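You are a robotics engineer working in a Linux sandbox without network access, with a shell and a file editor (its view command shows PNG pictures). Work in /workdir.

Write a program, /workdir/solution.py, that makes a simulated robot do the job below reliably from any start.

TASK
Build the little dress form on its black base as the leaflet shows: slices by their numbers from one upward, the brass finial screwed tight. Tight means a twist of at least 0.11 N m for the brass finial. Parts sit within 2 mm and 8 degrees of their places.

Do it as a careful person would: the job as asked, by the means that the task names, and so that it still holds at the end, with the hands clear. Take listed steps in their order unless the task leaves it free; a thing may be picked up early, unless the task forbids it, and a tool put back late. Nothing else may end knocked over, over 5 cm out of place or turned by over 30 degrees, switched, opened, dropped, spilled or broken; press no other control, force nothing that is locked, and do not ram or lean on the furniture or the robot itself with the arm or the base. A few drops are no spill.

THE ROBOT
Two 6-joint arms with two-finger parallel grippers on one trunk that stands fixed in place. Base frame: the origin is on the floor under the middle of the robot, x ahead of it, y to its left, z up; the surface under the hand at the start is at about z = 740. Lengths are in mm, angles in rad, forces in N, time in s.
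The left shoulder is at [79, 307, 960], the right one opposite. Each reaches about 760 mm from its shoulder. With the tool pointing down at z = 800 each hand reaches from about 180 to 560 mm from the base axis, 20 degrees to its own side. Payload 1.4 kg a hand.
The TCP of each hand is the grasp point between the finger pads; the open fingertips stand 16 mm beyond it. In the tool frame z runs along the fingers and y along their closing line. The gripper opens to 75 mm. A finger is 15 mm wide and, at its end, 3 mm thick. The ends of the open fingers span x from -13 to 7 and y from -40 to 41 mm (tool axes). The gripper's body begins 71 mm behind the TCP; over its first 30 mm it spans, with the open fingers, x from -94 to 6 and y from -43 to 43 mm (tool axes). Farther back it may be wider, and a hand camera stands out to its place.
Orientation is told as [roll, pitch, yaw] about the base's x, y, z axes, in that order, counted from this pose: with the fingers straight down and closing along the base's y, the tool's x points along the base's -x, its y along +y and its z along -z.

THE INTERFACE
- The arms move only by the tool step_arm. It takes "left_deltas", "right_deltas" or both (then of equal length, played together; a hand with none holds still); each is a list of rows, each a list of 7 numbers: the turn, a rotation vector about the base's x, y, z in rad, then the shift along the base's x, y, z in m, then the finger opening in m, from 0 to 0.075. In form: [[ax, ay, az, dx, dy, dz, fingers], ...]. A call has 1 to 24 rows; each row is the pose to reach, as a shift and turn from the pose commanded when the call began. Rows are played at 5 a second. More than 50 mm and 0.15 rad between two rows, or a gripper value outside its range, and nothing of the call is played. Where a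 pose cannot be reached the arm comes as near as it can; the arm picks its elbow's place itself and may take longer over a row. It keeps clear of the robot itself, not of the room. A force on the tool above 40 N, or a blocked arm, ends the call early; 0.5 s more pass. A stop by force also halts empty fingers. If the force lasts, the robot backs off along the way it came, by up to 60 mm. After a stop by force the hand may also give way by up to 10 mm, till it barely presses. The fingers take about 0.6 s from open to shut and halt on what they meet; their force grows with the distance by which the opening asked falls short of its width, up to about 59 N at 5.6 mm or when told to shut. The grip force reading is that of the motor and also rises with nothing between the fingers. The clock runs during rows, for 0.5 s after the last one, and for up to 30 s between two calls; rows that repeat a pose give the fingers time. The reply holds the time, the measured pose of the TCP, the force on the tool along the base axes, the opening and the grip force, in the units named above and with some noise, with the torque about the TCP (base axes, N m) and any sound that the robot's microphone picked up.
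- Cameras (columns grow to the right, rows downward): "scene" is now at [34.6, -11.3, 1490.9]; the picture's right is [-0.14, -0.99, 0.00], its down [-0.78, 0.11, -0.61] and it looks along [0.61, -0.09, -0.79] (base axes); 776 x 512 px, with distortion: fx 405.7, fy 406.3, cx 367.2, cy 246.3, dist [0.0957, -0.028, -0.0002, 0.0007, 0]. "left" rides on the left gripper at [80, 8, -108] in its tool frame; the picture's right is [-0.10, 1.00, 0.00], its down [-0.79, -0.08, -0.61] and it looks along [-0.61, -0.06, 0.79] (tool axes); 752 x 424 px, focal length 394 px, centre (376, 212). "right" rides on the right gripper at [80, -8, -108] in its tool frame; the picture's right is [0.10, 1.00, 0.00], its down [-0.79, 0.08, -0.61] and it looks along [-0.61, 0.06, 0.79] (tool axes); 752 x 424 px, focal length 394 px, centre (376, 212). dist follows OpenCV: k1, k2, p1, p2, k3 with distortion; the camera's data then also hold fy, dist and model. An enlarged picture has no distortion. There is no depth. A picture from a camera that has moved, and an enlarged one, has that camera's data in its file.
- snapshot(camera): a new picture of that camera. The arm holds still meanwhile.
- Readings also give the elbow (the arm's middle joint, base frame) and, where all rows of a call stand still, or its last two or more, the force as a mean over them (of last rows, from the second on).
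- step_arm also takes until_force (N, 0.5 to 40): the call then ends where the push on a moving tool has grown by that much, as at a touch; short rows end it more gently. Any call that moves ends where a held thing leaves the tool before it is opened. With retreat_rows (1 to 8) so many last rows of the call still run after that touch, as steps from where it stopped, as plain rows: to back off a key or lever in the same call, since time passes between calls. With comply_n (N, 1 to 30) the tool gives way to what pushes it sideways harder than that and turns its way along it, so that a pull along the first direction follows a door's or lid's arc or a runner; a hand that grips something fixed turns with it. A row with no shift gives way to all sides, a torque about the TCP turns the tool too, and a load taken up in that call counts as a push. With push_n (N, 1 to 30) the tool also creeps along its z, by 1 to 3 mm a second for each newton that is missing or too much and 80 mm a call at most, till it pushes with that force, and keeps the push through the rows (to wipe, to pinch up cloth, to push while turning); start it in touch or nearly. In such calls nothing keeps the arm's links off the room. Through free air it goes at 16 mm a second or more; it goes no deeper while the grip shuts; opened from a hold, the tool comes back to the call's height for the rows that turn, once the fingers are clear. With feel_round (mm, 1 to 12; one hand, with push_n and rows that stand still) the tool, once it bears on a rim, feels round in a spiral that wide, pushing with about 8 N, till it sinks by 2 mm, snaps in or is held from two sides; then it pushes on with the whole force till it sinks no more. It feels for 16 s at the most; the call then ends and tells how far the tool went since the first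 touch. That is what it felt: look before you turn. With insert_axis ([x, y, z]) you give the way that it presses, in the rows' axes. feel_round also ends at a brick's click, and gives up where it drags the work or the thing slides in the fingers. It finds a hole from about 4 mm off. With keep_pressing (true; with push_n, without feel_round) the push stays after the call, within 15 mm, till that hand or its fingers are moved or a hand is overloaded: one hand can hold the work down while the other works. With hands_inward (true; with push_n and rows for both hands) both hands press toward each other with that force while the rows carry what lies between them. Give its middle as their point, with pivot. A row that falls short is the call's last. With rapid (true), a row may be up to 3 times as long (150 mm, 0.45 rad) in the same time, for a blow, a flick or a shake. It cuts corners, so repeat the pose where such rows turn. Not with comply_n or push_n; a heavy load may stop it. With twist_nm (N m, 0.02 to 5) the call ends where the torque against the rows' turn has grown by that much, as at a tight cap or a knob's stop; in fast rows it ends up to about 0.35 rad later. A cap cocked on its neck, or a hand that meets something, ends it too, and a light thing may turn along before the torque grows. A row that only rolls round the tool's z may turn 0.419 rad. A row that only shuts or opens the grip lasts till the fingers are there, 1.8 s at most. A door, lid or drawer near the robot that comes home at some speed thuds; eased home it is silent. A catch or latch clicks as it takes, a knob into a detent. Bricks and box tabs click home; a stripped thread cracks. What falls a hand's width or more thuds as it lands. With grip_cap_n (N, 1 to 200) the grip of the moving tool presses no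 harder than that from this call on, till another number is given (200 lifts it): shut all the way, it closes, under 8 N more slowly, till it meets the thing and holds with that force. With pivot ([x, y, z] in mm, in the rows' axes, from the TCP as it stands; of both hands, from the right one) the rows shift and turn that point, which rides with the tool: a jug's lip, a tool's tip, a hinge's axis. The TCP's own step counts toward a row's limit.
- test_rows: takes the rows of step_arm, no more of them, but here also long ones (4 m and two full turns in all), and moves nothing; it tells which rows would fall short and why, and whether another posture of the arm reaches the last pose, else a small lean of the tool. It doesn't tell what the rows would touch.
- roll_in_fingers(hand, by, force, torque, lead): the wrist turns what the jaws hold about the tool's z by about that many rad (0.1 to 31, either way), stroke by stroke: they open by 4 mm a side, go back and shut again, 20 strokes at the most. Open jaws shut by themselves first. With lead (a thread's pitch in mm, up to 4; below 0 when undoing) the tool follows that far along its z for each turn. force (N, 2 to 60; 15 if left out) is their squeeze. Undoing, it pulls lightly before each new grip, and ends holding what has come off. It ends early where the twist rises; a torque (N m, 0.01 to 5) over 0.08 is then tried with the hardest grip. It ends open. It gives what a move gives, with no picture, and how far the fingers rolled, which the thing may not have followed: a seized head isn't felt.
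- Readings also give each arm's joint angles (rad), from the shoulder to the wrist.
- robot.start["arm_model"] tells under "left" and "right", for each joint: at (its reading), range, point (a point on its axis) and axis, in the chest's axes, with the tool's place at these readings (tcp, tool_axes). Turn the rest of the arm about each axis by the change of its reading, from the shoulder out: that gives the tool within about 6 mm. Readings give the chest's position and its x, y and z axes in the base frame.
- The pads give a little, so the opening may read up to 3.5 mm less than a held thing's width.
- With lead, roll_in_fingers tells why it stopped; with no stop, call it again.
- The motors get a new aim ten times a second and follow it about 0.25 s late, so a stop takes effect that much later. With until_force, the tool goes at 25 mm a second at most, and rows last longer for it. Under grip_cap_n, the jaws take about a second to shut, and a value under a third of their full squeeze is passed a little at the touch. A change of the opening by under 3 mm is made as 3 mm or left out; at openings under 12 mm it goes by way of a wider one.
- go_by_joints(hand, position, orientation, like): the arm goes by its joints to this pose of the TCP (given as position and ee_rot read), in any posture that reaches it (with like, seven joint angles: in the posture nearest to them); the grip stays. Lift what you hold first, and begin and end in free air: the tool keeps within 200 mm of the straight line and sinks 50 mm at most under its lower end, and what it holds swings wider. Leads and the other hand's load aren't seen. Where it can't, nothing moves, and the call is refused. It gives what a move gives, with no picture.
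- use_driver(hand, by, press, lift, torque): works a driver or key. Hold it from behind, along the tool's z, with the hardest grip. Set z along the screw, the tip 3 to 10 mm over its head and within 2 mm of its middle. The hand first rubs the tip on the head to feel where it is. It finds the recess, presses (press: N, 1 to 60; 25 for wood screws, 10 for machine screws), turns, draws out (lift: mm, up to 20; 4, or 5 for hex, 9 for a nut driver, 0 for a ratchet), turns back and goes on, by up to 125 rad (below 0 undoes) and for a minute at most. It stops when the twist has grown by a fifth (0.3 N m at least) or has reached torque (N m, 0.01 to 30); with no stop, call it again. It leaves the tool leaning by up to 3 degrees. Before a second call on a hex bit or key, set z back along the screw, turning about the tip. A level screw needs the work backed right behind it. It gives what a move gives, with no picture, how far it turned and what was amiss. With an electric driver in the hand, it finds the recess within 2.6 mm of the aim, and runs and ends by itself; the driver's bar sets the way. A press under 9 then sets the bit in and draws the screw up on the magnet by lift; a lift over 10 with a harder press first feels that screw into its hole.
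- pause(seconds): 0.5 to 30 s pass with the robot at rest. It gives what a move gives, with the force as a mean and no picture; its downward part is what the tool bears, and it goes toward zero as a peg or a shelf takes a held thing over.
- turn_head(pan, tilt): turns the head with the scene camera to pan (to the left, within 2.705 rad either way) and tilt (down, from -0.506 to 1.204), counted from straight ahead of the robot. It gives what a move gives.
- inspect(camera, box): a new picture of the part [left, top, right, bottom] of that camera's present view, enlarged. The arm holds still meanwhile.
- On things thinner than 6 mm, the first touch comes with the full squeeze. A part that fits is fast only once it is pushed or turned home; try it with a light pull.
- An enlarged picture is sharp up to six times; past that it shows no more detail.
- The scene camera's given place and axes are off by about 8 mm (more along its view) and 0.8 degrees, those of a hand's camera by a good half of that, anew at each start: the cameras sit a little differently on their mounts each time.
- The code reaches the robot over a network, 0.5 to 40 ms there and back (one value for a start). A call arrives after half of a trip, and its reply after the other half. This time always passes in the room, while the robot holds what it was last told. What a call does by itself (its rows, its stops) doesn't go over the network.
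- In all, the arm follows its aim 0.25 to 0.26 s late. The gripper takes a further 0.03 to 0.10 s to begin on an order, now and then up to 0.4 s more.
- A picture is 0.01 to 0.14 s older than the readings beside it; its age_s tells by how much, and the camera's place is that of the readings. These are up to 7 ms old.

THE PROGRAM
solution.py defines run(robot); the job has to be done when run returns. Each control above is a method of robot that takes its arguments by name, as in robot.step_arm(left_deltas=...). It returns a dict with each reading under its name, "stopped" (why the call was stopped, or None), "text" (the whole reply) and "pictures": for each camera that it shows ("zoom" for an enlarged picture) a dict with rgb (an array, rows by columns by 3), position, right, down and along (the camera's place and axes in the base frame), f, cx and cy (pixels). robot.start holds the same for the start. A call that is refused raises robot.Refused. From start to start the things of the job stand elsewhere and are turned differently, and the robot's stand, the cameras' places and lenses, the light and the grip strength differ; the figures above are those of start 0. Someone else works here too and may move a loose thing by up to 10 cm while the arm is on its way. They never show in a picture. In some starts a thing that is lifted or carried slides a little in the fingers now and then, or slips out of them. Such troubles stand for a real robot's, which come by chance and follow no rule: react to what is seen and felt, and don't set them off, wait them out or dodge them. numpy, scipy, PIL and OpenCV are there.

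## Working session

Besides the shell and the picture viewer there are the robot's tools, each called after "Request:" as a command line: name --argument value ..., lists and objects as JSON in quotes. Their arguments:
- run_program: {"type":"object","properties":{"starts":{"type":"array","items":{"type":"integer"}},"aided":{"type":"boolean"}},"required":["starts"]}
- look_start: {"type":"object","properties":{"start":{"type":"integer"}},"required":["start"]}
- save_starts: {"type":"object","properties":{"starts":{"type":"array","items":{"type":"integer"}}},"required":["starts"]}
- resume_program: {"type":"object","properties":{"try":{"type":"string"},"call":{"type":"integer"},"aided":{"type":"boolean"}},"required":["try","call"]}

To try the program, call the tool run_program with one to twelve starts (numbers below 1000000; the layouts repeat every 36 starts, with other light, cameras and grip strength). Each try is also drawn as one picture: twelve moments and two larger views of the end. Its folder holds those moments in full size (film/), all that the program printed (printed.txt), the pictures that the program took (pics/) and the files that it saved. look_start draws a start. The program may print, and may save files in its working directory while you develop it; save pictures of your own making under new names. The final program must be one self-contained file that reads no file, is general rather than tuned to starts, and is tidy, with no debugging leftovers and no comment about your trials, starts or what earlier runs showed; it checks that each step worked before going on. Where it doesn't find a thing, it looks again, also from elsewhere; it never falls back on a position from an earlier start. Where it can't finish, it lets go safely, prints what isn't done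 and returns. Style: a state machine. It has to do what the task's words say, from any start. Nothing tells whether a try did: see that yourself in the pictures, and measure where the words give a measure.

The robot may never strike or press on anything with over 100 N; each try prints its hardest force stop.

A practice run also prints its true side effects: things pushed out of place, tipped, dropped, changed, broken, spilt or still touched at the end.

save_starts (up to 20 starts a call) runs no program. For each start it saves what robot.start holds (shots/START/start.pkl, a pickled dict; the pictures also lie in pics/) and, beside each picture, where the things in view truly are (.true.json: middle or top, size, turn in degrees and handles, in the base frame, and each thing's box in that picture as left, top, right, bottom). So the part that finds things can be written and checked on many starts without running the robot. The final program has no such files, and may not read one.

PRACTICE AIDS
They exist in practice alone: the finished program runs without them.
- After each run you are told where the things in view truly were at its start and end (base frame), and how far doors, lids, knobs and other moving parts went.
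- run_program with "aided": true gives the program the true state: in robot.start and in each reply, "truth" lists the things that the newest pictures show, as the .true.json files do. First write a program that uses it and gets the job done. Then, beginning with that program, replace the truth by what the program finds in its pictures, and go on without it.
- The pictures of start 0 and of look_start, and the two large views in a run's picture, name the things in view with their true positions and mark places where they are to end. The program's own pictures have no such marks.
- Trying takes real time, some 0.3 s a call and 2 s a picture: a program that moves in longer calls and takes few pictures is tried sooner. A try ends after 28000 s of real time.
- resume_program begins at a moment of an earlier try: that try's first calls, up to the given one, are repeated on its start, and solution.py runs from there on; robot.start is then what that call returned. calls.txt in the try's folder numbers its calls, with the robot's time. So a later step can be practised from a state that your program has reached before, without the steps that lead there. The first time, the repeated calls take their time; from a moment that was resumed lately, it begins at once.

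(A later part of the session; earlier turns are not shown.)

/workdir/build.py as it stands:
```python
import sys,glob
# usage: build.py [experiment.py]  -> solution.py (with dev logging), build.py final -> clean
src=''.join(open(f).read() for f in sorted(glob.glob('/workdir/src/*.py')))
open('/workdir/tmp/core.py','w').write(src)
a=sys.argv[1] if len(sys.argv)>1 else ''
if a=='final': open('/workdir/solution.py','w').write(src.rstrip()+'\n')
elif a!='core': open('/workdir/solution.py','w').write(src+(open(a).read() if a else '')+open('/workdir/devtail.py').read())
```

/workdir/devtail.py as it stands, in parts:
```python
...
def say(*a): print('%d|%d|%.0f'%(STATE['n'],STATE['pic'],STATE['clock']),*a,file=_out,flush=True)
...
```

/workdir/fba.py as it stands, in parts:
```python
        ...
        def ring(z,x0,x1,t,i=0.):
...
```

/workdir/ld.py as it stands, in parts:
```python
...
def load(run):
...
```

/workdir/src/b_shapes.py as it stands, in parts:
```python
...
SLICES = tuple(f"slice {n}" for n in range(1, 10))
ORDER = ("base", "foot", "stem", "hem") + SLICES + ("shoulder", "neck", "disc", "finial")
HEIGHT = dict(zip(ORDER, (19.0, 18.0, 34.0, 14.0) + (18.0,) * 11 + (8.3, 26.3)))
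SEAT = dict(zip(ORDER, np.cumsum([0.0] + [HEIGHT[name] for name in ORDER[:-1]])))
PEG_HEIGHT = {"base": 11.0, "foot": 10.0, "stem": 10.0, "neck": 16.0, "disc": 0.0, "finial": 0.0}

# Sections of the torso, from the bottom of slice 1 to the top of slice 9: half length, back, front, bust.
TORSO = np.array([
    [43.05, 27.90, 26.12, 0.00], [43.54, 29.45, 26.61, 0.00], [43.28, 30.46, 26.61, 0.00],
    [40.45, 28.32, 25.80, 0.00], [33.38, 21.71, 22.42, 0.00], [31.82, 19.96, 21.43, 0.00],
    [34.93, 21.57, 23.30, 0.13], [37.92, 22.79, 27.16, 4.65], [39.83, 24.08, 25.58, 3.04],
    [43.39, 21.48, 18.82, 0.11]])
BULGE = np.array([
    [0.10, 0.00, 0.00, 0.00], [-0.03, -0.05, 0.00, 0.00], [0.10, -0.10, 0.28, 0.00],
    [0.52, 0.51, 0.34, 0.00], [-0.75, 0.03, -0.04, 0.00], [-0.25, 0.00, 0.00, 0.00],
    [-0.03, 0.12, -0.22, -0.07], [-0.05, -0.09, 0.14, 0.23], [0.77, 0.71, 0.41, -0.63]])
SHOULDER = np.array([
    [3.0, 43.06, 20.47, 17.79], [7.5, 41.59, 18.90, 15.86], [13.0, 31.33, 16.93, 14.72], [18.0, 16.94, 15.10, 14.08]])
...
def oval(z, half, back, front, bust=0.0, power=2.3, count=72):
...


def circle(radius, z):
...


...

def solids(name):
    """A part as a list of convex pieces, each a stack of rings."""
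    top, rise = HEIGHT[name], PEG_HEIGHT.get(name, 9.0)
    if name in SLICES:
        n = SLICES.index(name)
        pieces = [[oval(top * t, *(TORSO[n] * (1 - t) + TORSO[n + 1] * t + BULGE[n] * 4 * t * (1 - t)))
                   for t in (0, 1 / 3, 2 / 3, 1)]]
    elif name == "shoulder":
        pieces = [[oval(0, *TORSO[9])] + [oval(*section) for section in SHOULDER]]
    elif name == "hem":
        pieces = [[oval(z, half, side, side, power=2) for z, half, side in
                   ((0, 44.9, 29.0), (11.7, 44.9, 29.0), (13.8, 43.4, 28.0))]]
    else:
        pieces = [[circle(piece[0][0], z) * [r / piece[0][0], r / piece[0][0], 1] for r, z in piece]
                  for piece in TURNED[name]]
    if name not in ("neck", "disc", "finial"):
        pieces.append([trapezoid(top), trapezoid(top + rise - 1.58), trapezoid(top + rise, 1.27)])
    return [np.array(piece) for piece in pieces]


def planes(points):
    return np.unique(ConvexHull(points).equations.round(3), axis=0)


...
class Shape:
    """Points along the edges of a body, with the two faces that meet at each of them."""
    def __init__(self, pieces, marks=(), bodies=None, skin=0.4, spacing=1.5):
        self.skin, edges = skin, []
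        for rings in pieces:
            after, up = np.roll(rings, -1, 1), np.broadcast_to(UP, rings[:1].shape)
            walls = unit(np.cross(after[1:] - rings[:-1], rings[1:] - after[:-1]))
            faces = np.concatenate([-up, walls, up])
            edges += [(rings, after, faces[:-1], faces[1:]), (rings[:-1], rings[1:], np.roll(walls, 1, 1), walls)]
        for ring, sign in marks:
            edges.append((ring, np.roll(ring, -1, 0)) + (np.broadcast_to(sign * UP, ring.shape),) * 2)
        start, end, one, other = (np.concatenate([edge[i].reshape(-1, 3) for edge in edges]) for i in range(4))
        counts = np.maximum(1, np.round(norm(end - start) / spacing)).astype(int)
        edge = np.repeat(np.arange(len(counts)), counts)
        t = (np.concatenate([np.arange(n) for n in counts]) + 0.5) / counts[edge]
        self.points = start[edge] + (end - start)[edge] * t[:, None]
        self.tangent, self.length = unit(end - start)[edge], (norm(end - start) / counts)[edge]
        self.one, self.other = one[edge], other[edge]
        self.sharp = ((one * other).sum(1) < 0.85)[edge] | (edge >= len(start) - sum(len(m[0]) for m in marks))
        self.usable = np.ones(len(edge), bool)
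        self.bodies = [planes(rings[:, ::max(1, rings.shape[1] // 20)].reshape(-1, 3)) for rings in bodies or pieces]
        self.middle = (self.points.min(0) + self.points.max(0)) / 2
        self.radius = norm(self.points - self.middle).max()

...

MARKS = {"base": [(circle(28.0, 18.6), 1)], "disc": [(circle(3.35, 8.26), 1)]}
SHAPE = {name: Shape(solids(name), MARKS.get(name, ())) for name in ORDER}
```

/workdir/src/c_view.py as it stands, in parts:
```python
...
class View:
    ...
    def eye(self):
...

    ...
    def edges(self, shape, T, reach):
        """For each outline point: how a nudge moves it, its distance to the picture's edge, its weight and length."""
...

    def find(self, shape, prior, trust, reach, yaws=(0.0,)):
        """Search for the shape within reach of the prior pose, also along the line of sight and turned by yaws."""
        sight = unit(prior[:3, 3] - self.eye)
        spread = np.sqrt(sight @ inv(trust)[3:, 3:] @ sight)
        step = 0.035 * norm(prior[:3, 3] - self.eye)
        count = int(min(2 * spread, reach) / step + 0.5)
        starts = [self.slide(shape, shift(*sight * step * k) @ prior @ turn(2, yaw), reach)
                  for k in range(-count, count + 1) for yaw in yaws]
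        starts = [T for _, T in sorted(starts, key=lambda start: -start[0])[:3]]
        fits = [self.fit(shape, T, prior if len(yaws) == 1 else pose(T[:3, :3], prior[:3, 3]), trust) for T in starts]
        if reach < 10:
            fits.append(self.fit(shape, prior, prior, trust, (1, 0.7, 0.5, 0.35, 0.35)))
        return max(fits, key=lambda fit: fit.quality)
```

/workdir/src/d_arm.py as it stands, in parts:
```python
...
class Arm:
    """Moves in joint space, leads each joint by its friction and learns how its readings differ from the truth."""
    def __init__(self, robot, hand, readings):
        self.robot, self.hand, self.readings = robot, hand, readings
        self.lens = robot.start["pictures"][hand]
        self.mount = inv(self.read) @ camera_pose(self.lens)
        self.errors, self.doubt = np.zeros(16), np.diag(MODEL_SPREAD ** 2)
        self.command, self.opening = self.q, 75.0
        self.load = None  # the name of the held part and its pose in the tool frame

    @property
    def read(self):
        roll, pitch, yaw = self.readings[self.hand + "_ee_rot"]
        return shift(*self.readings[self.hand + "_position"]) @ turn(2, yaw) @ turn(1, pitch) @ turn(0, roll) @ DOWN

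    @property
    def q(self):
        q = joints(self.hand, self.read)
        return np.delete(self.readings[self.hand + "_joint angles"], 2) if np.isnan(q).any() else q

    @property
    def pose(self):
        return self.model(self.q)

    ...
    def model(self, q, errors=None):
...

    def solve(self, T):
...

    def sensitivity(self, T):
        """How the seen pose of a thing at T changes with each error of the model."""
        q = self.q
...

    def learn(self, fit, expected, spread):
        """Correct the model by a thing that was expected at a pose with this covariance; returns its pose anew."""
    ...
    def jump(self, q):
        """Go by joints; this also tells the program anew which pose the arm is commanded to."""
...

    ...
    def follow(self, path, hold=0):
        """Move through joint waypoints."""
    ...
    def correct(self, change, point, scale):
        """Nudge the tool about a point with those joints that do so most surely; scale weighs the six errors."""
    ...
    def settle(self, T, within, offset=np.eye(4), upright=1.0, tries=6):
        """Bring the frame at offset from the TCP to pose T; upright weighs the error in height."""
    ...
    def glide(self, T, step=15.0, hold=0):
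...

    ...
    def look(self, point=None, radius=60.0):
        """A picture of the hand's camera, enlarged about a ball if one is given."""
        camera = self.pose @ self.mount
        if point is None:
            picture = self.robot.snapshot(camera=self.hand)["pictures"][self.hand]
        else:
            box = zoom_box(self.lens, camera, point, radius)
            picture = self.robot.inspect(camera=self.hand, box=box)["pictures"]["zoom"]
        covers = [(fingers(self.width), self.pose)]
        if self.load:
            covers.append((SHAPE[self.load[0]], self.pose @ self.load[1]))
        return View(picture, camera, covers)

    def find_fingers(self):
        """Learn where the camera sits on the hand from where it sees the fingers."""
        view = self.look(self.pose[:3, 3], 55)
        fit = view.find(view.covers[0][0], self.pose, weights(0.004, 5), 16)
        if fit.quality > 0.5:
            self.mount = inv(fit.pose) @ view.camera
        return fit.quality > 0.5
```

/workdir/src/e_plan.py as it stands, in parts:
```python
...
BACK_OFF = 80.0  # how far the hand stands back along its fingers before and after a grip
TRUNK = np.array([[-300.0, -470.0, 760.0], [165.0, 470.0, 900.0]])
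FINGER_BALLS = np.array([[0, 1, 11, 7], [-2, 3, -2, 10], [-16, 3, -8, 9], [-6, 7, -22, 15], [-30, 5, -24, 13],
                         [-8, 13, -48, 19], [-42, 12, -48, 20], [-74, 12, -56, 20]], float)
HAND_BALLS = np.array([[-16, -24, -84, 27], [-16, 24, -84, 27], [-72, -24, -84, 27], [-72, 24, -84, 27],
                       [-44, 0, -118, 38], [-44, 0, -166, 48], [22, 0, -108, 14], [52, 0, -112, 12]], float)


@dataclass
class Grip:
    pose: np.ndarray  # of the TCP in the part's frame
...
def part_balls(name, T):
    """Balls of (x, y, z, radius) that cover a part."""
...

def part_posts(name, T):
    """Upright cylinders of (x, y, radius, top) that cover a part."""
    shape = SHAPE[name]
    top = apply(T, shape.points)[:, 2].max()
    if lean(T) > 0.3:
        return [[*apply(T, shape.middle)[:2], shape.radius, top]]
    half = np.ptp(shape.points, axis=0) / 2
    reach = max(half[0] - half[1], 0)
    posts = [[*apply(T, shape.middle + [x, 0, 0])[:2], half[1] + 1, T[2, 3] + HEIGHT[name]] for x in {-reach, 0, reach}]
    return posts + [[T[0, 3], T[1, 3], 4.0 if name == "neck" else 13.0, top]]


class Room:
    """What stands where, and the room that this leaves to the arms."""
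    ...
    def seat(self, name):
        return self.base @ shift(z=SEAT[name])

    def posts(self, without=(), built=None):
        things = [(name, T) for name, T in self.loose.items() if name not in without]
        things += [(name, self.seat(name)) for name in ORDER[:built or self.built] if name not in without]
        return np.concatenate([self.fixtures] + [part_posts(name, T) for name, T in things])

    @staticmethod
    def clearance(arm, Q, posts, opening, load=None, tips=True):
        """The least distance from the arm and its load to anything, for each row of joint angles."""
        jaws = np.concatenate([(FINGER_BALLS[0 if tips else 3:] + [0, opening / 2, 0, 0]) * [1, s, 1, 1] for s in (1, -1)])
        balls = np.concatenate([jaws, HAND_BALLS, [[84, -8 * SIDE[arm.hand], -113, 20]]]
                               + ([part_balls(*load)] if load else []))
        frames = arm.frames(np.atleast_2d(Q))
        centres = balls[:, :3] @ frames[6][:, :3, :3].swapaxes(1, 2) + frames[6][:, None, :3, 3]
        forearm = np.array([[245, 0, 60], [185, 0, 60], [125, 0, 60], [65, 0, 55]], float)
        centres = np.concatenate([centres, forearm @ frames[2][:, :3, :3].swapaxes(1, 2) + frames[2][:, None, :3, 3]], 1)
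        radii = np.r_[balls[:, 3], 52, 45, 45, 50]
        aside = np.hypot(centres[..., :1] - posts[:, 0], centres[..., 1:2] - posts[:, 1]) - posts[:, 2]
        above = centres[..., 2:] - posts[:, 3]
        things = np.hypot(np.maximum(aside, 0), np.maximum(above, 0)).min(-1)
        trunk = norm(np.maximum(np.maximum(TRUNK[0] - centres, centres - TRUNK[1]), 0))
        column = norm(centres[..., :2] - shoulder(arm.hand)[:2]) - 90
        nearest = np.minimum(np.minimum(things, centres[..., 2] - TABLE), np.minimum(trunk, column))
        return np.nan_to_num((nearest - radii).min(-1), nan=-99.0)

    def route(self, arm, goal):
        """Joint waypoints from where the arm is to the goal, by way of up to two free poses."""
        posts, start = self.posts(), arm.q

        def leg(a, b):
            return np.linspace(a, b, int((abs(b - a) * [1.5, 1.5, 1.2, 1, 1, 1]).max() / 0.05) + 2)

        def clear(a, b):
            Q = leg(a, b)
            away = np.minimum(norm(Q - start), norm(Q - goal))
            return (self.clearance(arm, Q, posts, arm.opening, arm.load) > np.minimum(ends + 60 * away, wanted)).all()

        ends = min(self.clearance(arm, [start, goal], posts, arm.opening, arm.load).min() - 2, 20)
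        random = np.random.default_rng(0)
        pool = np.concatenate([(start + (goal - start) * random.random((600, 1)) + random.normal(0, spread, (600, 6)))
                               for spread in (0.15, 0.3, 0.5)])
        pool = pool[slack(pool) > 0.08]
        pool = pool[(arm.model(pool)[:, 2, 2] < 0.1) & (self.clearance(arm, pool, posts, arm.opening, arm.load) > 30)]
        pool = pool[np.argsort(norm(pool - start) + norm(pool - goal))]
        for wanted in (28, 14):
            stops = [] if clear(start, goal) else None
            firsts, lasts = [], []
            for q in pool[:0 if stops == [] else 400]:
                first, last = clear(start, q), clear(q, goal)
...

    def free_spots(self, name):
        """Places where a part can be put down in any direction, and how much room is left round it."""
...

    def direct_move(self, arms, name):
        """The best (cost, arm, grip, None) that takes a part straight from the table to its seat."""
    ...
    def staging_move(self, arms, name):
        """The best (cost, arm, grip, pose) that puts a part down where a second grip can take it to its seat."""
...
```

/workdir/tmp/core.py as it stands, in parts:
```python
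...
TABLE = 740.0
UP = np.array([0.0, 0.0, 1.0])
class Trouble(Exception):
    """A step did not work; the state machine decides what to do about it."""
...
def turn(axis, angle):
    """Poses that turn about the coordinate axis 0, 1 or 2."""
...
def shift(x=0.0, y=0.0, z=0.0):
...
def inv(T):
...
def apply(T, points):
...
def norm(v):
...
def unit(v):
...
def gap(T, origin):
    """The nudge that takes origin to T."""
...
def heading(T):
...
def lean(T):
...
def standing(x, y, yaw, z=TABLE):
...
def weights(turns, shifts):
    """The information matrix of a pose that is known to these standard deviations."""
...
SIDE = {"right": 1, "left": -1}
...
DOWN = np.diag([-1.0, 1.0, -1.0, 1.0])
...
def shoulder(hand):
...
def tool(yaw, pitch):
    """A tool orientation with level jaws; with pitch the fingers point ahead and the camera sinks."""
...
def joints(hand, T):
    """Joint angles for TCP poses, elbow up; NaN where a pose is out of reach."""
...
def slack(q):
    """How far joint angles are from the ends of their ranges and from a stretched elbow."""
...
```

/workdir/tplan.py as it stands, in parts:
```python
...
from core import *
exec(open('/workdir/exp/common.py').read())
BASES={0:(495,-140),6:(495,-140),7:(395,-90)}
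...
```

View /workdir/tmp/m1.png

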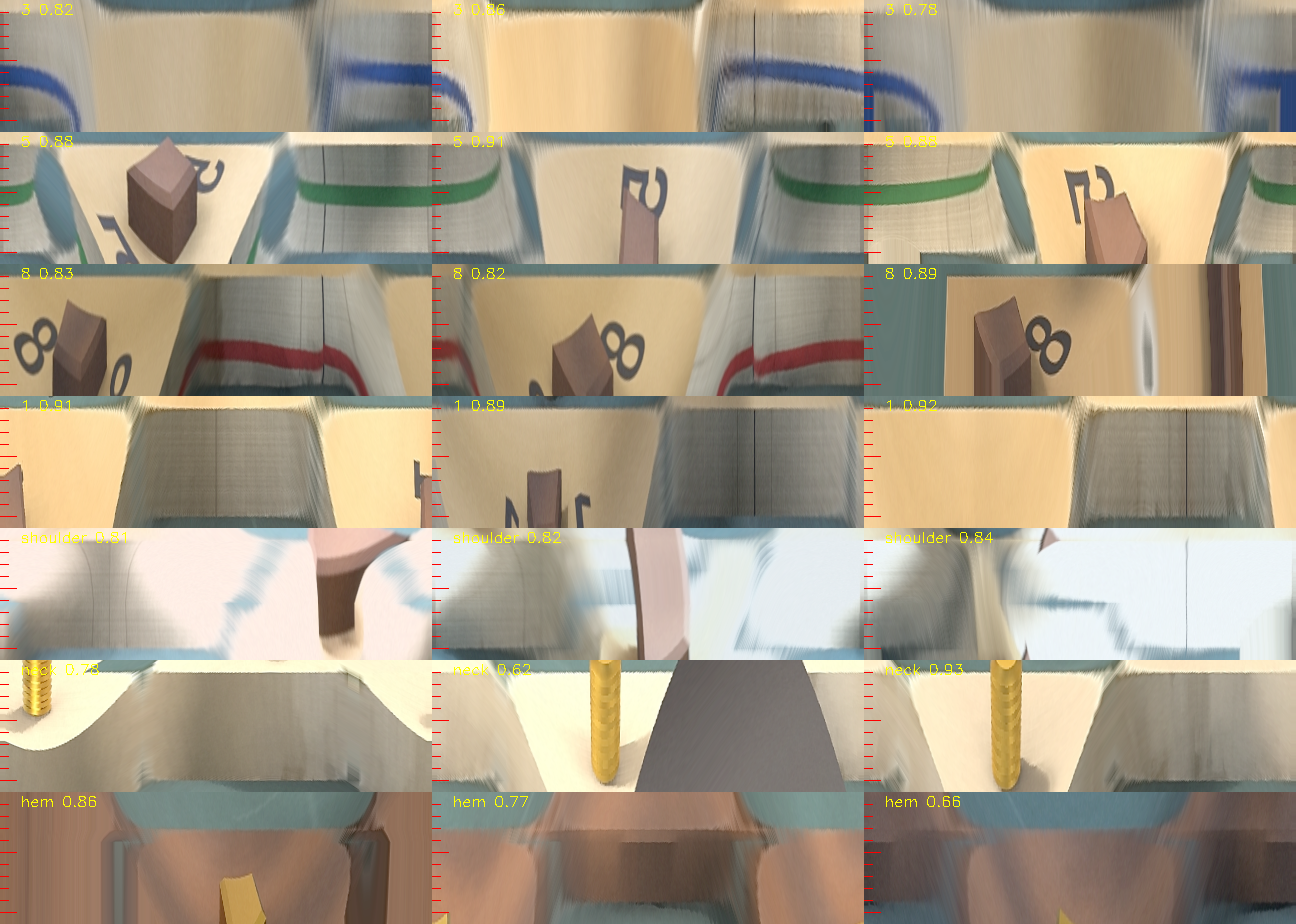

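```bash
cd /workdir && python3 - <<'E'
import re
p='src/b_shapes.py'; s=open(p).read()
s=s.replace('''        for ring, sign in marks:
            edges.append((ring, np.roll(ring, -1, 0)) + (np.broadcast_to(sign * UP, ring.shape),) * 2)
''','''        for ring, normal in marks:
            edges.append((ring, np.roll(ring, -1, 0)) + (np.broadcast_to(normal, ring.shape),) * 2)
''')
s=s.replace('''def solids(name):
    """A part as a list of convex pieces, each a stack of rings."""
    top, rise = HEIGHT[name], PEG_HEIGHT.get(name, 9.0)
    if name in SLICES:
        n = SLICES.index(name)
        pieces = [[oval(top * t, *(TORSO[n] * (1 - t) + TORSO[n + 1] * t + BULGE[n] * 4 * t * (1 - t)))
                   for t in (0, 1 / 3, 2 / 3, 1)]]
''','''def section(name, z):
    n, t = SLICES.index(name), z / HEIGHT[name]
    return oval(z, *(TORSO[n] * (1 - t) + TORSO[n + 1] * t + BULGE[n] * 4 * t * (1 - t)))


def solids(name):
    """A part as a list of convex pieces, each a stack of rings."""
    top, rise = HEIGHT[name], PEG_HEIGHT[name]
    if name in SLICES:
        pieces = [[section(name, z) for z in np.linspace(0, top, 4)]]
''')
s=s.replace("[oval(*section) for section in SHOULDER]","[oval(*row) for row in SHOULDER]")
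s=s.replace('''PEG_HEIGHT = {"base": 11.0, "foot": 10.0, "stem": 10.0, "neck": 16.0, "disc": 0.0, "finial": 0.0}
''','''PEG_HEIGHT = dict(zip(ORDER, (11.0, 10.0, 10.0) + (9.0,) * 11 + (16.0, 7.7, 0.0)))  # what stands above a part's top
KEYED = ORDER[:-3]  # the parts that carry a keyed peg
BANDS = {"slice 3": 8.0, "slice 5": 9.6, "slice 8": 5.7}
''')
s=s.replace('''    if name not in ("neck", "disc", "finial"):''','''    if name in KEYED:''')
s=s.replace('''def planes(points):''','''def markings(name):
    """Rings that show on a part's surface, each with the way that it faces."""
    if name in BANDS:
        rings = [section(name, BANDS[name] + edge) for edge in (-1.6, 1.6)]
        return [(ring, unit(np.cross(np.roll(ring, -1, 0) - ring, UP))) for ring in rings]
    return {"base": [(circle(28.0, 18.6), UP)], "disc": [(circle(3.35, 8.26), UP)]}.get(name, [])


def planes(points):''')
i=s.index('MARKS = {')
s=s[:i]+'''def stack(count):
    """The upper end of the first count parts put together, with its origin where the next part is to sit."""
    pieces, bodies, marks = [], [], []
    for index in range(max(count - 3, 0), count):
        name, down = ORDER[index], UP * (SEAT[ORDER[count]] - SEAT[ORDER[index]])
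        own = [piece - down for piece in solids(name)[:-1 if name in KEYED and index < count - 1 else None]]
        bodies += own
        marks += [(ring - down, normal) for ring, normal in markings(name)]
        if pieces and ORDER[index - 1] in SLICES:
            own[0] = np.concatenate([pieces.pop(), own[0][1:]])
        pieces += own
    return Shape(pieces, marks, bodies)


SHAPE = {name: Shape(solids(name), markings(name)) for name in ORDER}


'''
open(p,'w').write(s)

p='src/e_plan.py'; s=open(p).read()
a=s.index('    @staticmethod\n    def clearance'); b=s.index('    def route(')
s=s[:a]+'''    @staticmethod
    def clearance(arm, Q, posts, opening, load=None, tips=True, other=None):
        """The least distance from the arm and its load to anything, for each row of joint angles."""
        centres, radii = arm_balls(arm, Q, opening, load, tips)
        aside = np.hypot(centres[..., :1] - posts[:, 0], centres[..., 1:2] - posts[:, 1]) - posts[:, 2]
        above = centres[..., 2:] - posts[:, 3]
        things = np.hypot(np.maximum(aside, 0), np.maximum(above, 0)).min(-1)
        trunk = norm(np.maximum(np.maximum(TRUNK[0] - centres, centres - TRUNK[1]), 0))
        column = norm(centres[..., :2] - shoulder(arm.hand)[:2]) - 90
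        nearest = np.minimum(np.minimum(things, centres[..., 2] - TABLE), np.minimum(trunk, column))
        if other is not None:
            nearest = np.minimum(nearest, (norm(centres[:, :, None] - other[0].reshape(-1, 3))
                                           - np.tile(other[1], len(other[0])) - 25).min(-1))
        return np.nan_to_num((nearest - radii).min(-1), nan=-99.0)

'''+s[b:]
s=s.replace('''def part_posts(name, T):''','''def arm_balls(arm, Q, opening, load=None, tips=True):
    """Balls that cover the forearm, the hand and its load: their centres for each row of joint angles, and radii."""
    jaws = np.concatenate([(FINGER_BALLS[0 if tips else 3:] + [0, opening / 2, 0, 0]) * [1, s, 1, 1] for s in (1, -1)])
    balls = np.concatenate([jaws, HAND_BALLS, [[84, -8 * SIDE[arm.hand], -113, 20]]]
                           + ([part_balls(*load)] if load else []))
    frames = arm.frames(np.atleast_2d(Q))
    centres = [points[:, :3] @ frame[:, :3, :3].swapaxes(1, 2) + frame[:, None, :3, 3]
               for points, frame in ((balls, frames[6]), (FOREARM_BALLS, frames[2]))]
    return np.concatenate(centres, 1), np.r_[balls[:, 3], FOREARM_BALLS[:, 3]]


def part_posts(name, T):''')
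s=s.replace('''[52, 0, -112, 12]], float)
''','''[52, 0, -112, 12]], float)
FOREARM_BALLS = np.array([[245, 0, 60, 52], [185, 0, 60, 45], [125, 0, 60, 45], [65, 0, 55, 50]], float)
''')
s=s.replace('''    def route(self, arm, goal):
        """Joint waypoints from where the arm is to the goal, by way of up to two free poses."""
        posts, start = self.posts(), arm.q
''','''    def route(self, arm, goal, other):
        """Joint waypoints from where the arm is to the goal, by way of up to two free poses."""
        posts, start, balls = self.posts(), arm.q, arm_balls(other, other.q, other.opening, other.load)

        def room(Q):
            return self.clearance(arm, Q, posts, arm.opening, arm.load, other=balls)
''')
s=s.replace("return (self.clearance(arm, Q, posts, arm.opening, arm.load) > np.minimum","return (room(Q) > np.minimum")
s=s.replace("min(self.clearance(arm, [start, goal], posts, arm.opening, arm.load).min() - 2, 20)","min(room([start, goal]).min() - 2, 20)")
s=s.replace("& (self.clearance(arm, pool, posts, arm.opening, arm.load) > 30)]","& (room(pool) > 30)]")
s=s.replace('''    def free_spots(self, name):''','''    def watch_post(self, watcher, arm, name, grip, places):
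        """Joint angles at which the idle arm is out of the way and sees the seat across the other's line of sight."""
        seat = self.seat(name)
        x, y = (axis.ravel() for axis in np.meshgrid([240, 300, 360, 420], [120, 200, 280, 360, 440]))
        spots = np.c_[x, -SIDE[watcher.hand] * y, np.full(len(x), max(seat[2, 3] + 45, 890))]
        ray = seat[:3, 3] - spots
        azimuth, distance = np.arctan2(ray[:, 1], ray[:, 0]), norm(ray[:, :2])
        Q = watcher.solve(shift(*spots.T) @ tool(azimuth, 1.1 + np.arctan2(ray[:, 2], distance)))
        busy = arm.solve(np.array([T @ grip.pose @ shift(z=-back) for T in places for back in (0, BACK_OFF)]))
        balls = arm_balls(arm, busy[~np.isnan(busy).any(1)], 75)
        room = self.clearance(watcher, Q, self.posts(), watcher.opening, other=balls)
        across = abs(np.sin(azimuth - heading(seat @ grip.pose @ DOWN)))
        costs = (4 * (1 - across) + abs(distance - 380) / 200 + np.maximum(80 - room, 0) / 30
                 + 0.5 * (abs(Q - watcher.q).max(1) > 0.12))
        return Q[np.where((slack(Q) > 0.12) & (room > 20), costs, np.inf).argmin()]

    def free_spots(self, name):''')
open(p,'w').write(s)

p='src/d_arm.py'; s=open(p).read()
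s=s.replace('''    def find_fingers(self):''','''    def sight(self, shape, T, spread, yaws=(0.0,)):
        """Look for a shape whose pose T is known to this covariance and learn from it; its fit, if it is there."""
        J = self.sensitivity(T)
        spread = spread + J @ self.doubt @ J.T
        reach = np.clip(3 * np.sqrt(np.diag(spread)[3:].max()), 6, 40)
        view = self.look(apply(T, shape.middle), shape.radius + reach)
        fit = view.find(shape, T, inv(spread), reach, yaws)
        if fit.quality > FOUND:
            fit.pose = self.learn(fit, T, spread)
        return fit

    def find_fingers(self):''')
open(p,'w').write(s)
p='src/c_view.py'; s=open(p).read()
s=s.replace('''@dataclass
class Fit:''','''FOUND = 0.4  # the least quality of a fit that is believed


@dataclass
class Fit:''')
s=s.replace('''    def find(self, shape''','''    def scatter(self, fit):
        """The covariance of a fit's place; sizes tell little about distance, so it is wide along the line of sight."""
        ray = fit.pose[:3, 3] - self.eye
        own = inv(fit.information / 4 + weights(0.015, 50))[3:, 3:]
        return own + np.outer(ray, ray) * 0.015 ** 2 + np.eye(3) * (0.05 / max(fit.quality, 0.01) ** 2) ** 2

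    def find(self, shape''')
open(p,'w').write(s)
E
cat > src/f_gauge.py <<'E'
# ---------------------------------------------------------------- measuring a held part against the stack

class Gauge:
    """Tracks the held part against the top of the stack, with the holder's camera and, from the side, the watcher's."""

    def __init__(self, arm, watcher, shape, top, side_top):
        self.arm, self.watcher, self.shape = arm, watcher, shape
        self.top, self.side_top = top, side_top  # the seat as each of the two arms knows it
        self.spread = np.eye(3) * 1.5 ** 2

    @property
    def error(self):
        """The nudge that takes the seat to the held part."""
        return gap(self.arm.held, self.top)

    @property
    def doubt(self):
        return np.sqrt(np.linalg.eigvalsh(self.spread[:2, :2]).max())

    def fuse(self, place, scatter):
        surprise = place - self.top[:3, 3]
        excess = max(1.0, surprise @ inv(self.spread + scatter) @ surprise / 16)
        gain = self.spread @ inv(self.spread + scatter * excess)
        self.top = shift(*gain @ surprise) @ self.top
        self.spread = self.spread - gain @ self.spread

    def measure(self):
        arm, part = self.arm, SHAPE[self.arm.load[0]]
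        self.spread = self.spread + np.eye(3) * 0.8 ** 2
        middle, radius = (arm.held[:3, 3] + self.top[:3, 3]) / 2, max(part.radius + 4, 34)
        view = arm.look(middle, radius)
        arm.follow_load(view)
        fit = view.find(self.shape, self.top, weights([0.008, 0.008, 0.02], 1.5), 3)
        self.fuse(fit.pose[:3, 3], view.scatter(fit))

        side = self.watcher.look(middle, radius)
        across = shift(*self.side_top[:3, 3] - self.top[:3, 3])
        side.covers += [(shape, across @ T) for shape, T in view.covers]
        below = side.find(self.shape, self.side_top, weights([0.008, 0.008, 0.02], 1.0), 3)
        side.covers.append((self.shape, below.pose))
        above = side.find(part, shift(*below.pose[:3, 3] - self.top[:3, 3]) @ arm.held, weights(0.015, 2.0), 5)
        self.fuse(arm.held[:3, 3] - above.pose[:3, 3] + below.pose[:3, 3], side.scatter(above) + side.scatter(below))
        return self.error


E
python3 - <<'E'
p='/workdir/src/d_arm.py'; s=open(p).read()
s=s.replace('''    @property
    def width(self):''','''    @property
    def held(self):
        return self.pose @ self.load[1]

    @property
    def width(self):''')
s=s.replace("covers.append((SHAPE[self.load[0]], self.pose @ self.load[1]))","covers.append((SHAPE[self.load[0]], self.held))")
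s=s.replace('''    def find_fingers(self):''','''    def follow_load(self, view, loose=False):
        """Find the held part anew in a picture of this hand's camera; loose if it may have shifted a good deal."""
        name, shape = self.load[0], SHAPE[self.load[0]]
        if self.width < 5:
            raise Trouble(f"the {name} has left the fingers")
        fit = view.fit(shape, self.held, self.held, weights(0.01, 0.5), (0.8, 0.5, 0.35, 0.35))
        if loose or fit.quality < 0.55:
            fit = max(fit, view.find(shape, self.held, weights(0.06, 2.5), 6), key=lambda one: one.quality)
        if fit.quality < FOUND:
            raise Trouble(f"the {name} is not where it was gripped")
        self.load = name, inv(self.pose) @ fit.pose
        view.covers[-1] = shape, fit.pose

    def find_fingers(self):''')
open(p,'w').write(s)
E
cat > exp/common.py <<'E'
_SL={(87,56):1,(87,57):2,(86,57):3,(81,54):4,(67,44):5,(70,45):6,(76,53):7,(79,55):8,(87,52):9}
_NM={'bun foot':'foot','turned stem':'stem','hem plate':'hem','shoulder piece':'shoulder','form neck':'neck','neck disc':'disc','brass finial':'finial','form base':'base'}
def tname(t): return 'slice %d'%_SL.get((int(t['size'][0]),int(t['size'][1])),0) if t['name']=='form slice' else _NM.get(t['name'])
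def true_things(truth):
    out={}
    for t in truth:
        k=tname(t)
        y=np.radians(t['yaw']); X=standing(*t['centre'][:2],y,t['foot_top_z'][0])
        if k=='finial': X=shift(z=10.6)@X@turn(2,np.pi/2)@turn(1,np.pi/2)@shift(z=-13.5)
        out[k]=X@shift(y={'slice 7':-2.7,'slice 8':-2.7,'slice 9':-2.5}.get(k,0)*-1)
    return out
def tr(name): return [(t['centre'],t['yaw'],t.get('tilt')) for t in STATE['truth'] or [] if tname(t)==name]
SPREAD=inv(weights([.006,.006,.03],[1.5,1.5,.8]))
def sight(arm,shape,X,tag=''):
    f=arm.sight(shape,X,SPREAD); d=gap(f.pose,X)
    say('sight',arm.hand,tag,'q %.2f'%f.quality,np.degrees(d[:3]),d[3:]); return f.pose if f.quality>FOUND else X
def near(arm,name,X):
    v=arm.look(apply(X,SHAPE[name].middle),SHAPE[name].radius+3); f=v.find(SHAPE[name],X,weights([.008,.008,.02],1.5),5); d=gap(f.pose,X)
    say('near',name,'q %.2f'%f.quality,np.degrees(d[:3]),d[3:]); return f.pose
def oth(arm): return next(a for a in ARMS if a is not arm)
def travel(room,arm,T): arm.follow(room.route(arm,arm.solve(T),oth(arm)))
def pick(room,arm,name,grip):
    arm.opening=grip.opening; X=room.loose[name]; G=grip.pose
    travel(room,arm,X@G@shift(z=-BACK_OFF)); Y=sight(arm,SHAPE[name],X,name)
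    arm.glide(Y@G@shift(z=-28)); Y=sight(arm,SHAPE[name],X,name)
    arm.glide(shift(z=1)@Y@G,8,hold=1); Y=near(arm,name,Y); n=STATE['n']; say('settle',arm.settle(Y@G,1.2,tries=4),gap(Y@G,arm.pose)[3:],STATE['n']-n)
    H=inv(arm.pose)@Y; arm.jaws(0); say('width',arm.width); del room.loose[name]
    arm.glide(shift(z=35)@arm.pose); arm.load=name,H
    arm.follow_load(arm.look(apply(arm.held,SHAPE[name].middle),SHAPE[name].radius),True)
    d=gap(inv(H)@arm.load[1],np.eye(4)); say('inhand q %.2f'%FITS[-1]['q'],np.degrees(d[:3]),d[3:])
def put(room,arm,S):
    name,H=arm.load
    travel(room,arm,shift(z=35)@S@inv(H)); arm.glide(shift(z=6)@S@inv(H)); arm.glide(shift(z=-3)@S@inv(H),3,hold=1); X=arm.held; say('put',gap(X,S))
    arm.jaws(arm.width+20); arm.load=None; arm.glide(shift(z=4)@arm.pose@shift(z=-30)); near(arm,name,X); arm.glide(arm.pose@shift(z=-45)); room.loose[name]=standing(*X[:2,3],heading(X))
def meas(g):
    n=len(FITS); e=g.measure(); F=FITS[n:]; f1,f2,f3=F[-3:]
    say('  meas q',np.array([f['q'] for f in F]),'rot',np.degrees(e[:3]),'t',e[3:],'v1',(g.arm.held-f1['pose'])[:3,3],'v2',(f3['pose']-f2['pose'])[:3,3],'d %.2f'%g.doubt); return e
def align(g,z,tol=.6,n=9,free_yaw=False):
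    for i in range(n):
        e=np.array([0,0,0,0,0,z])-meas(g)
        if free_yaw: e[2]=0
        sc=np.array([15,15,12,1,1,.35]); err=norm(e*sc)
        if err<tol+.05*i or not g.arm.correct(e,g.arm.held[:3,3],sc): break
def approach(room,arm):
    name,H=arm.load; k=ORDER.index(name); B=room.seat(name); peg=PEG_HEIGHT[ORDER[k-1]]; S=stack(k); S.name='stack%d'%k; w=oth(arm)
    if k>=15: B=B@turn(2,heading(arm.want)-heading(B))if 0 else B
    side=sight(w,S,B,'stack')
    T=B@shift(z=peg+28)@inv(H); travel(room,arm,shift(*(-20*unit(T[:3,2]*[1,1,0])))@T); L=sight(arm,S,B,'stack')
    g=Gauge(arm,w,S,L,side); arm.glide(L@shift(z=peg+5)@inv(H),10,hold=1); return g,peg
def place(room,arm):
    name=arm.load[0]; g,peg=approach(room,arm)
    for attempt in range(5):
        align(g,peg+2); e=g.error
        arm.glide(shift(*(np.array([0,0,peg-5])-e[3:]))@arm.pose,3,hold=1); e=meas(g)
        if e[5]<peg-2: break
        say('STUCK'); arm.glide(shift(z=peg+3-e[5])@arm.pose,3,hold=1)
    else: raise Trouble('stuck')
    arm.glide(shift(z=-1.5-e[5])@arm.pose,3,hold=1); meas(g)
    arm.jaws(arm.width+14); arm.load=None
    arm.glide(shift(z=6)@arm.pose@shift(z=-30)); room.built+=1; S=stack(room.built); S.name='stack%d'%room.built
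    sight(arm,S,room.seat(ORDER[room.built]),'placed'); say('TRUE',tr(name))
def do(room,arms,name):
    while name in room.loose:
        m=room.direct_move(arms,name) or room.staging_move(arms,name); a=m[1]; w=oth(a)
        say('=====',name,a.hand,np.degrees(heading(m[2].pose@DOWN)),np.degrees(lean(m[2].pose@DOWN)),m[3] is not None)
        q=room.watch_post(w,a,name,m[2],[room.loose[name],room.seat(name) if m[3] is None else m[3]]); say('post',w.model(q)[:3,3])
        if abs(q-w.q).max()>.12: w.follow(room.route(w,q,a))
        pick(room,a,name,m[2])
        place(room,a) if m[3] is None else put(room,a,m[3])
def dump(room,arms,tag): _pk.dump(([{k:v for k,v in a.__dict__.items() if k in ('mount','errors','doubt','command','opening','load')} for a in arms],room.__dict__),open(f'st_{tag}.pkl','wb')); say('DUMP',tag)
ARMS=[]
def restore(robot,f,s=0):
    import pickle
    A,r=pickle.load(open(f,'rb')); rd=dict(robot.start); p=pickle.load(open(f'/workdir/shots/{s}/start.pkl','rb')); robot.start['pictures']=p['pictures']
    rd.update(robot.pause(seconds=.5)); arms=[Arm(robot,h,rd) for h in SIDE]; room=Room(); room.__dict__.update(r); ARMS[:]=arms
    for a,d in zip(arms,A): a.__dict__.update(d)
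    return room,arms
def park(room,a): travel(room,a,shift(260,-470*SIDE[a.hand],960)@tool(-.6*SIDE[a.hand],.1))
def setup(robot,b):
    rd=dict(robot.start); arms=[Arm(robot,h,rd) for h in SIDE]; room=Room(); room.base=standing(*b,-np.pi/2); ARMS[:]=arms
    for c in [robot.start['truth']]: room.loose.update(true_things(c))
    room.loose.pop('base',0); room.loose.pop(None,0)
    room.fixtures=np.array([[b[0]+260,b[1]+y,10,990] for y in range(-140,200,20)],float)
    room.spots=np.array([[b[0]+x,b[1]+y] for x in range(-120,200,30) for y in range(-400,480,30)],float)
    return room,arms
E
cat > exp/e1.py <<'E'
exec(open('/workdir/exp/common.py').read())
def run(robot):
    room,arms=setup(robot,(495,-140)); R,L=arms
    for a in arms:
        a.jump(joints(a.hand,shift(330,-330*SIDE[a.hand],900)@tool(0,.4))); m=a.mount; say(a.find_fingers(),gap(a.mount,m)[3:])
    say(list(room.loose))
    for name in ORDER[1:14]: do(room,arms,name); dump(room,arms,name.replace(' ',''))
E
python3 build.py exp/e1.py && timeout 900 python3 tplan.py 2>&1 | tail -50
```

```text
0 foot STAGE right 1.3 yaw 0 pitch 40 -> [365. 160.]  right 0.0 yaw 70 pitch 40 0.4s
0 stem STAGE right 0.6 yaw -70 pitch 40 -> [ 575. -440.]  right 0.0 yaw 70 pitch 40 0.1s
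0 hem  left 0.5 yaw 70 pitch 46 0.0s
0 slice 1  right 0.1 yaw 110 pitch 34 0.0s
0 slice 2  right 0.1 yaw 70 pitch 34 0.0s
0 slice 3 STAGE right 1.9 yaw 110 pitch 52 -> [ 395. -380.]  right 0.1 yaw 110 pitch 34 0.4s
0 slice 4  left 4.2 yaw 0 pitch 56 0.0s
0 slice 5  right 0.1 yaw 70 pitch 40 0.0s
0 slice 6  right 0.4 yaw 70 pitch 46 0.0s
0 slice 7  right 1.9 yaw 70 pitch 52 0.0s
0 slice 8  right 0.0 yaw 70 pitch 40 0.0s
0 slice 9 STAGE left 1.7 yaw 0 pitch 40 -> [365. -50.]  right 0.1 yaw 70 pitch 34 0.3s
0 shoulder STAGE left 1.2 yaw -70 pitch 28 -> [365. 250.]  right 0.0 yaw 70 pitch 40 0.2s
0 neck  right 0.0 yaw 150 pitch 40 0.1s
0 disc  right 0.0 yaw 75 pitch 40 0.1s
6 foot STAGE left 0.1 yaw -70 pitch 40 -> [395. 130.]  right 0.0 yaw 70 pitch 40 0.2s
6 stem STAGE right 1.3 yaw 0 pitch 40 -> [ 665. -290.]  right 0.0 yaw 70 pitch 40 0.3s
6 hem  left 0.4 yaw 70 pitch 40 0.0s
6 slice 1  right 0.0 yaw 110 pitch 40 0.0s
6 slice 2  right 0.0 yaw 110 pitch 40 0.0s
6 slice 3  right 0.5 yaw 70 pitch 28 0.0s
6 slice 4  right 1.2 yaw 70 pitch 40 0.0s
6 slice 5 STAGE right 0.2 yaw -70 pitch 40 -> [ 485. -350.]  right 0.0 yaw 70 pitch 40 0.2s
6 slice 6  left 1.4 yaw 70 pitch 52 0.0s
6 slice 8 STAGE left 0.1 yaw -70 pitch 40 -> [515.  40.]  right 0.0 yaw 70 pitch 40 0.2s
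6 slice 9 STAGE right 1.9 yaw 0 pitch 34 -> [ 425. -290.]  right 0.3 yaw 110 pitch 34 0.3s
6 shoulder STAGE left 0.2 yaw -70 pitch 40 -> [485. 160.]  right 0.0 yaw 70 pitch 40 0.1s
6 neck  right 0.0 yaw 150 pitch 40 0.1s
6 disc STAGE left 0.1 yaw 105 pitch 40 -> [395. 220.]  right 0.0 yaw 75 pitch 40 0.3s
7 foot  right 0.0 yaw 70 pitch 40 0.0s
7 stem  right 0.6 yaw 110 pitch 28 0.0s
7 hem  right 2.2 yaw 180 pitch 28 0.0s
7 slice 1  right 1.2 yaw 180 pitch 40 0.0s
7 slice 2 STAGE left 0.3 yaw -110 pitch 40 -> [295.  90.]  right 0.0 yaw 70 pitch 40 0.2s
7 slice 3  left 3.1 yaw 70 pitch 56 0.0s
7 slice 4  left 1.0 yaw 110 pitch 46 0.0s
7 slice 5 STAGE right 1.4 yaw -110 pitch 46 -> [295.  90.]  left 0.0 yaw 70 pitch 40 0.4s
7 slice 6  left 0.0 yaw 70 pitch 40 0.0s
7 slice 8  left 0.0 yaw 70 pitch 40 0.0s
7 slice 9  None 0.1s
7 shoulder  None 0.1s
7 neck STAGE right 2.2 yaw 45 pitch 34 -> [ 355. -240.]  left 0.0 yaw 60 pitch 40 0.4s
7 disc  right 1.5 yaw 180 pitch 40 0.1s
```

Request:
run_program --starts '[0]' --aided true

```text
start 0: the program ran to its end; ended at 463 s after 541 calls; force stops 0; side effects: none; picture: runs/011_start0/film.png
truly, at the start (base frame, mm): bun foot middle [355.0, 180.0, 754.0], turned 77.0 degrees; turned stem middle [620.0, -130.0, 762.0], turned 95.0 degrees; hem plate middle [651.0, -12.0, 751.0], turned -91.0 degrees; form slice middle [466.0, -406.0, 753.0], turned -106.0 degrees; form slice middle [369.0, -82.0, 753.0], turned -100.0 degrees; form slice middle [365.0, -382.0, 753.0], turned -70.0 degrees; form slice middle [595.0, 202.0, 753.0], turned 13.0 degrees; form slice middle [478.0, -263.0, 753.0], turned -94.0 degrees; form slice middle [569.0, 67.0, 753.0], turned -72.0 degrees; form slice middle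 [707.0, -431.0, 753.0], turned -52.0 degrees; form slice middle [465.0, 22.0, 753.0], turned -75.0 degrees; form slice middle [366.0, -201.0, 753.0], turned -61.0 degrees; shoulder piece middle [432.0, 330.0, 753.0], turned 111.0 degrees; form neck middle [544.0, -349.0, 757.0], turned 169.0 degrees; neck disc middle [564.0, -6.0, 744.0], turned -88.0 degrees; brass finial middle [414.0, -568.0, 750.0], turned 67.0 degrees
truly, at the end (base frame, mm): bun foot middle [495.0, -140.0, 773.0], turned -88.0 degrees; turned stem middle [495.0, -140.0, 799.0], turned -88.0 degrees; hem plate middle [496.0, -140.0, 822.0], turned -87.0 degrees; form slice middle [497.0, -140.0, 838.0], turned -88.0 degrees; form slice middle [497.0, -139.0, 856.0], turned -88.0 degrees; form slice middle [497.0, -139.0, 874.0], turned -88.0 degrees; form slice middle [496.0, -139.0, 892.0], turned -88.0 degrees; form slice middle [494.0, -139.0, 910.0], turned -88.0 degrees; form slice middle [493.0, -139.0, 928.0], turned -88.0 degrees; form slice middle [490.0, -139.0, 946.0], turned -88.0 degrees; form slice middle [490.0, -140.0, 964.0], turned -88.0 degrees; form slice middle [366.0, -201.0, 753.0], turned -61.0 degrees; shoulder piece middle [432.0, 330.0, 753.0], turned 111.0 degrees; form neck middle [544.0, -349.0, 757.0], turned 169.0 degrees; neck disc middle [564.0, -6.0, 744.0], turned -88.0 degrees; brass finial middle [414.0, -568.0, 750.0], turned 67.0 degrees
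CRASH ~~~^^^^^^^^^^^^^
  File "solution.py", line 988, in run
    for name in ORDER[1:14]: do(room,arms,name); dump(room,arms,name.replace(' ',''))
                             ~~^^^^^^^^^^^^^^^^
  File "<string>", line 68, in do
  File "<string>", line 25, in pick
  File "solution.py", line 652, in glide
    self.follow(self.line(T, step), hold)
    ~~~~~~~~~~~^^^^^^^^^^^^^^^^^^^^^^^^^^
  File "solution.py", line 612, in follow
    self.play(commands, hold)
    ~~~~~~~~~^^^^^^^^^^^^^^^^
  File "solution.py", line 596, in play
    raise Trouble(f"the {self.hand} arm was stopped: {reply['stopped'] or 'a pose was out of reach'}")
<run_path>.Trouble: the left arm was stopped: a pose was out of reach
```

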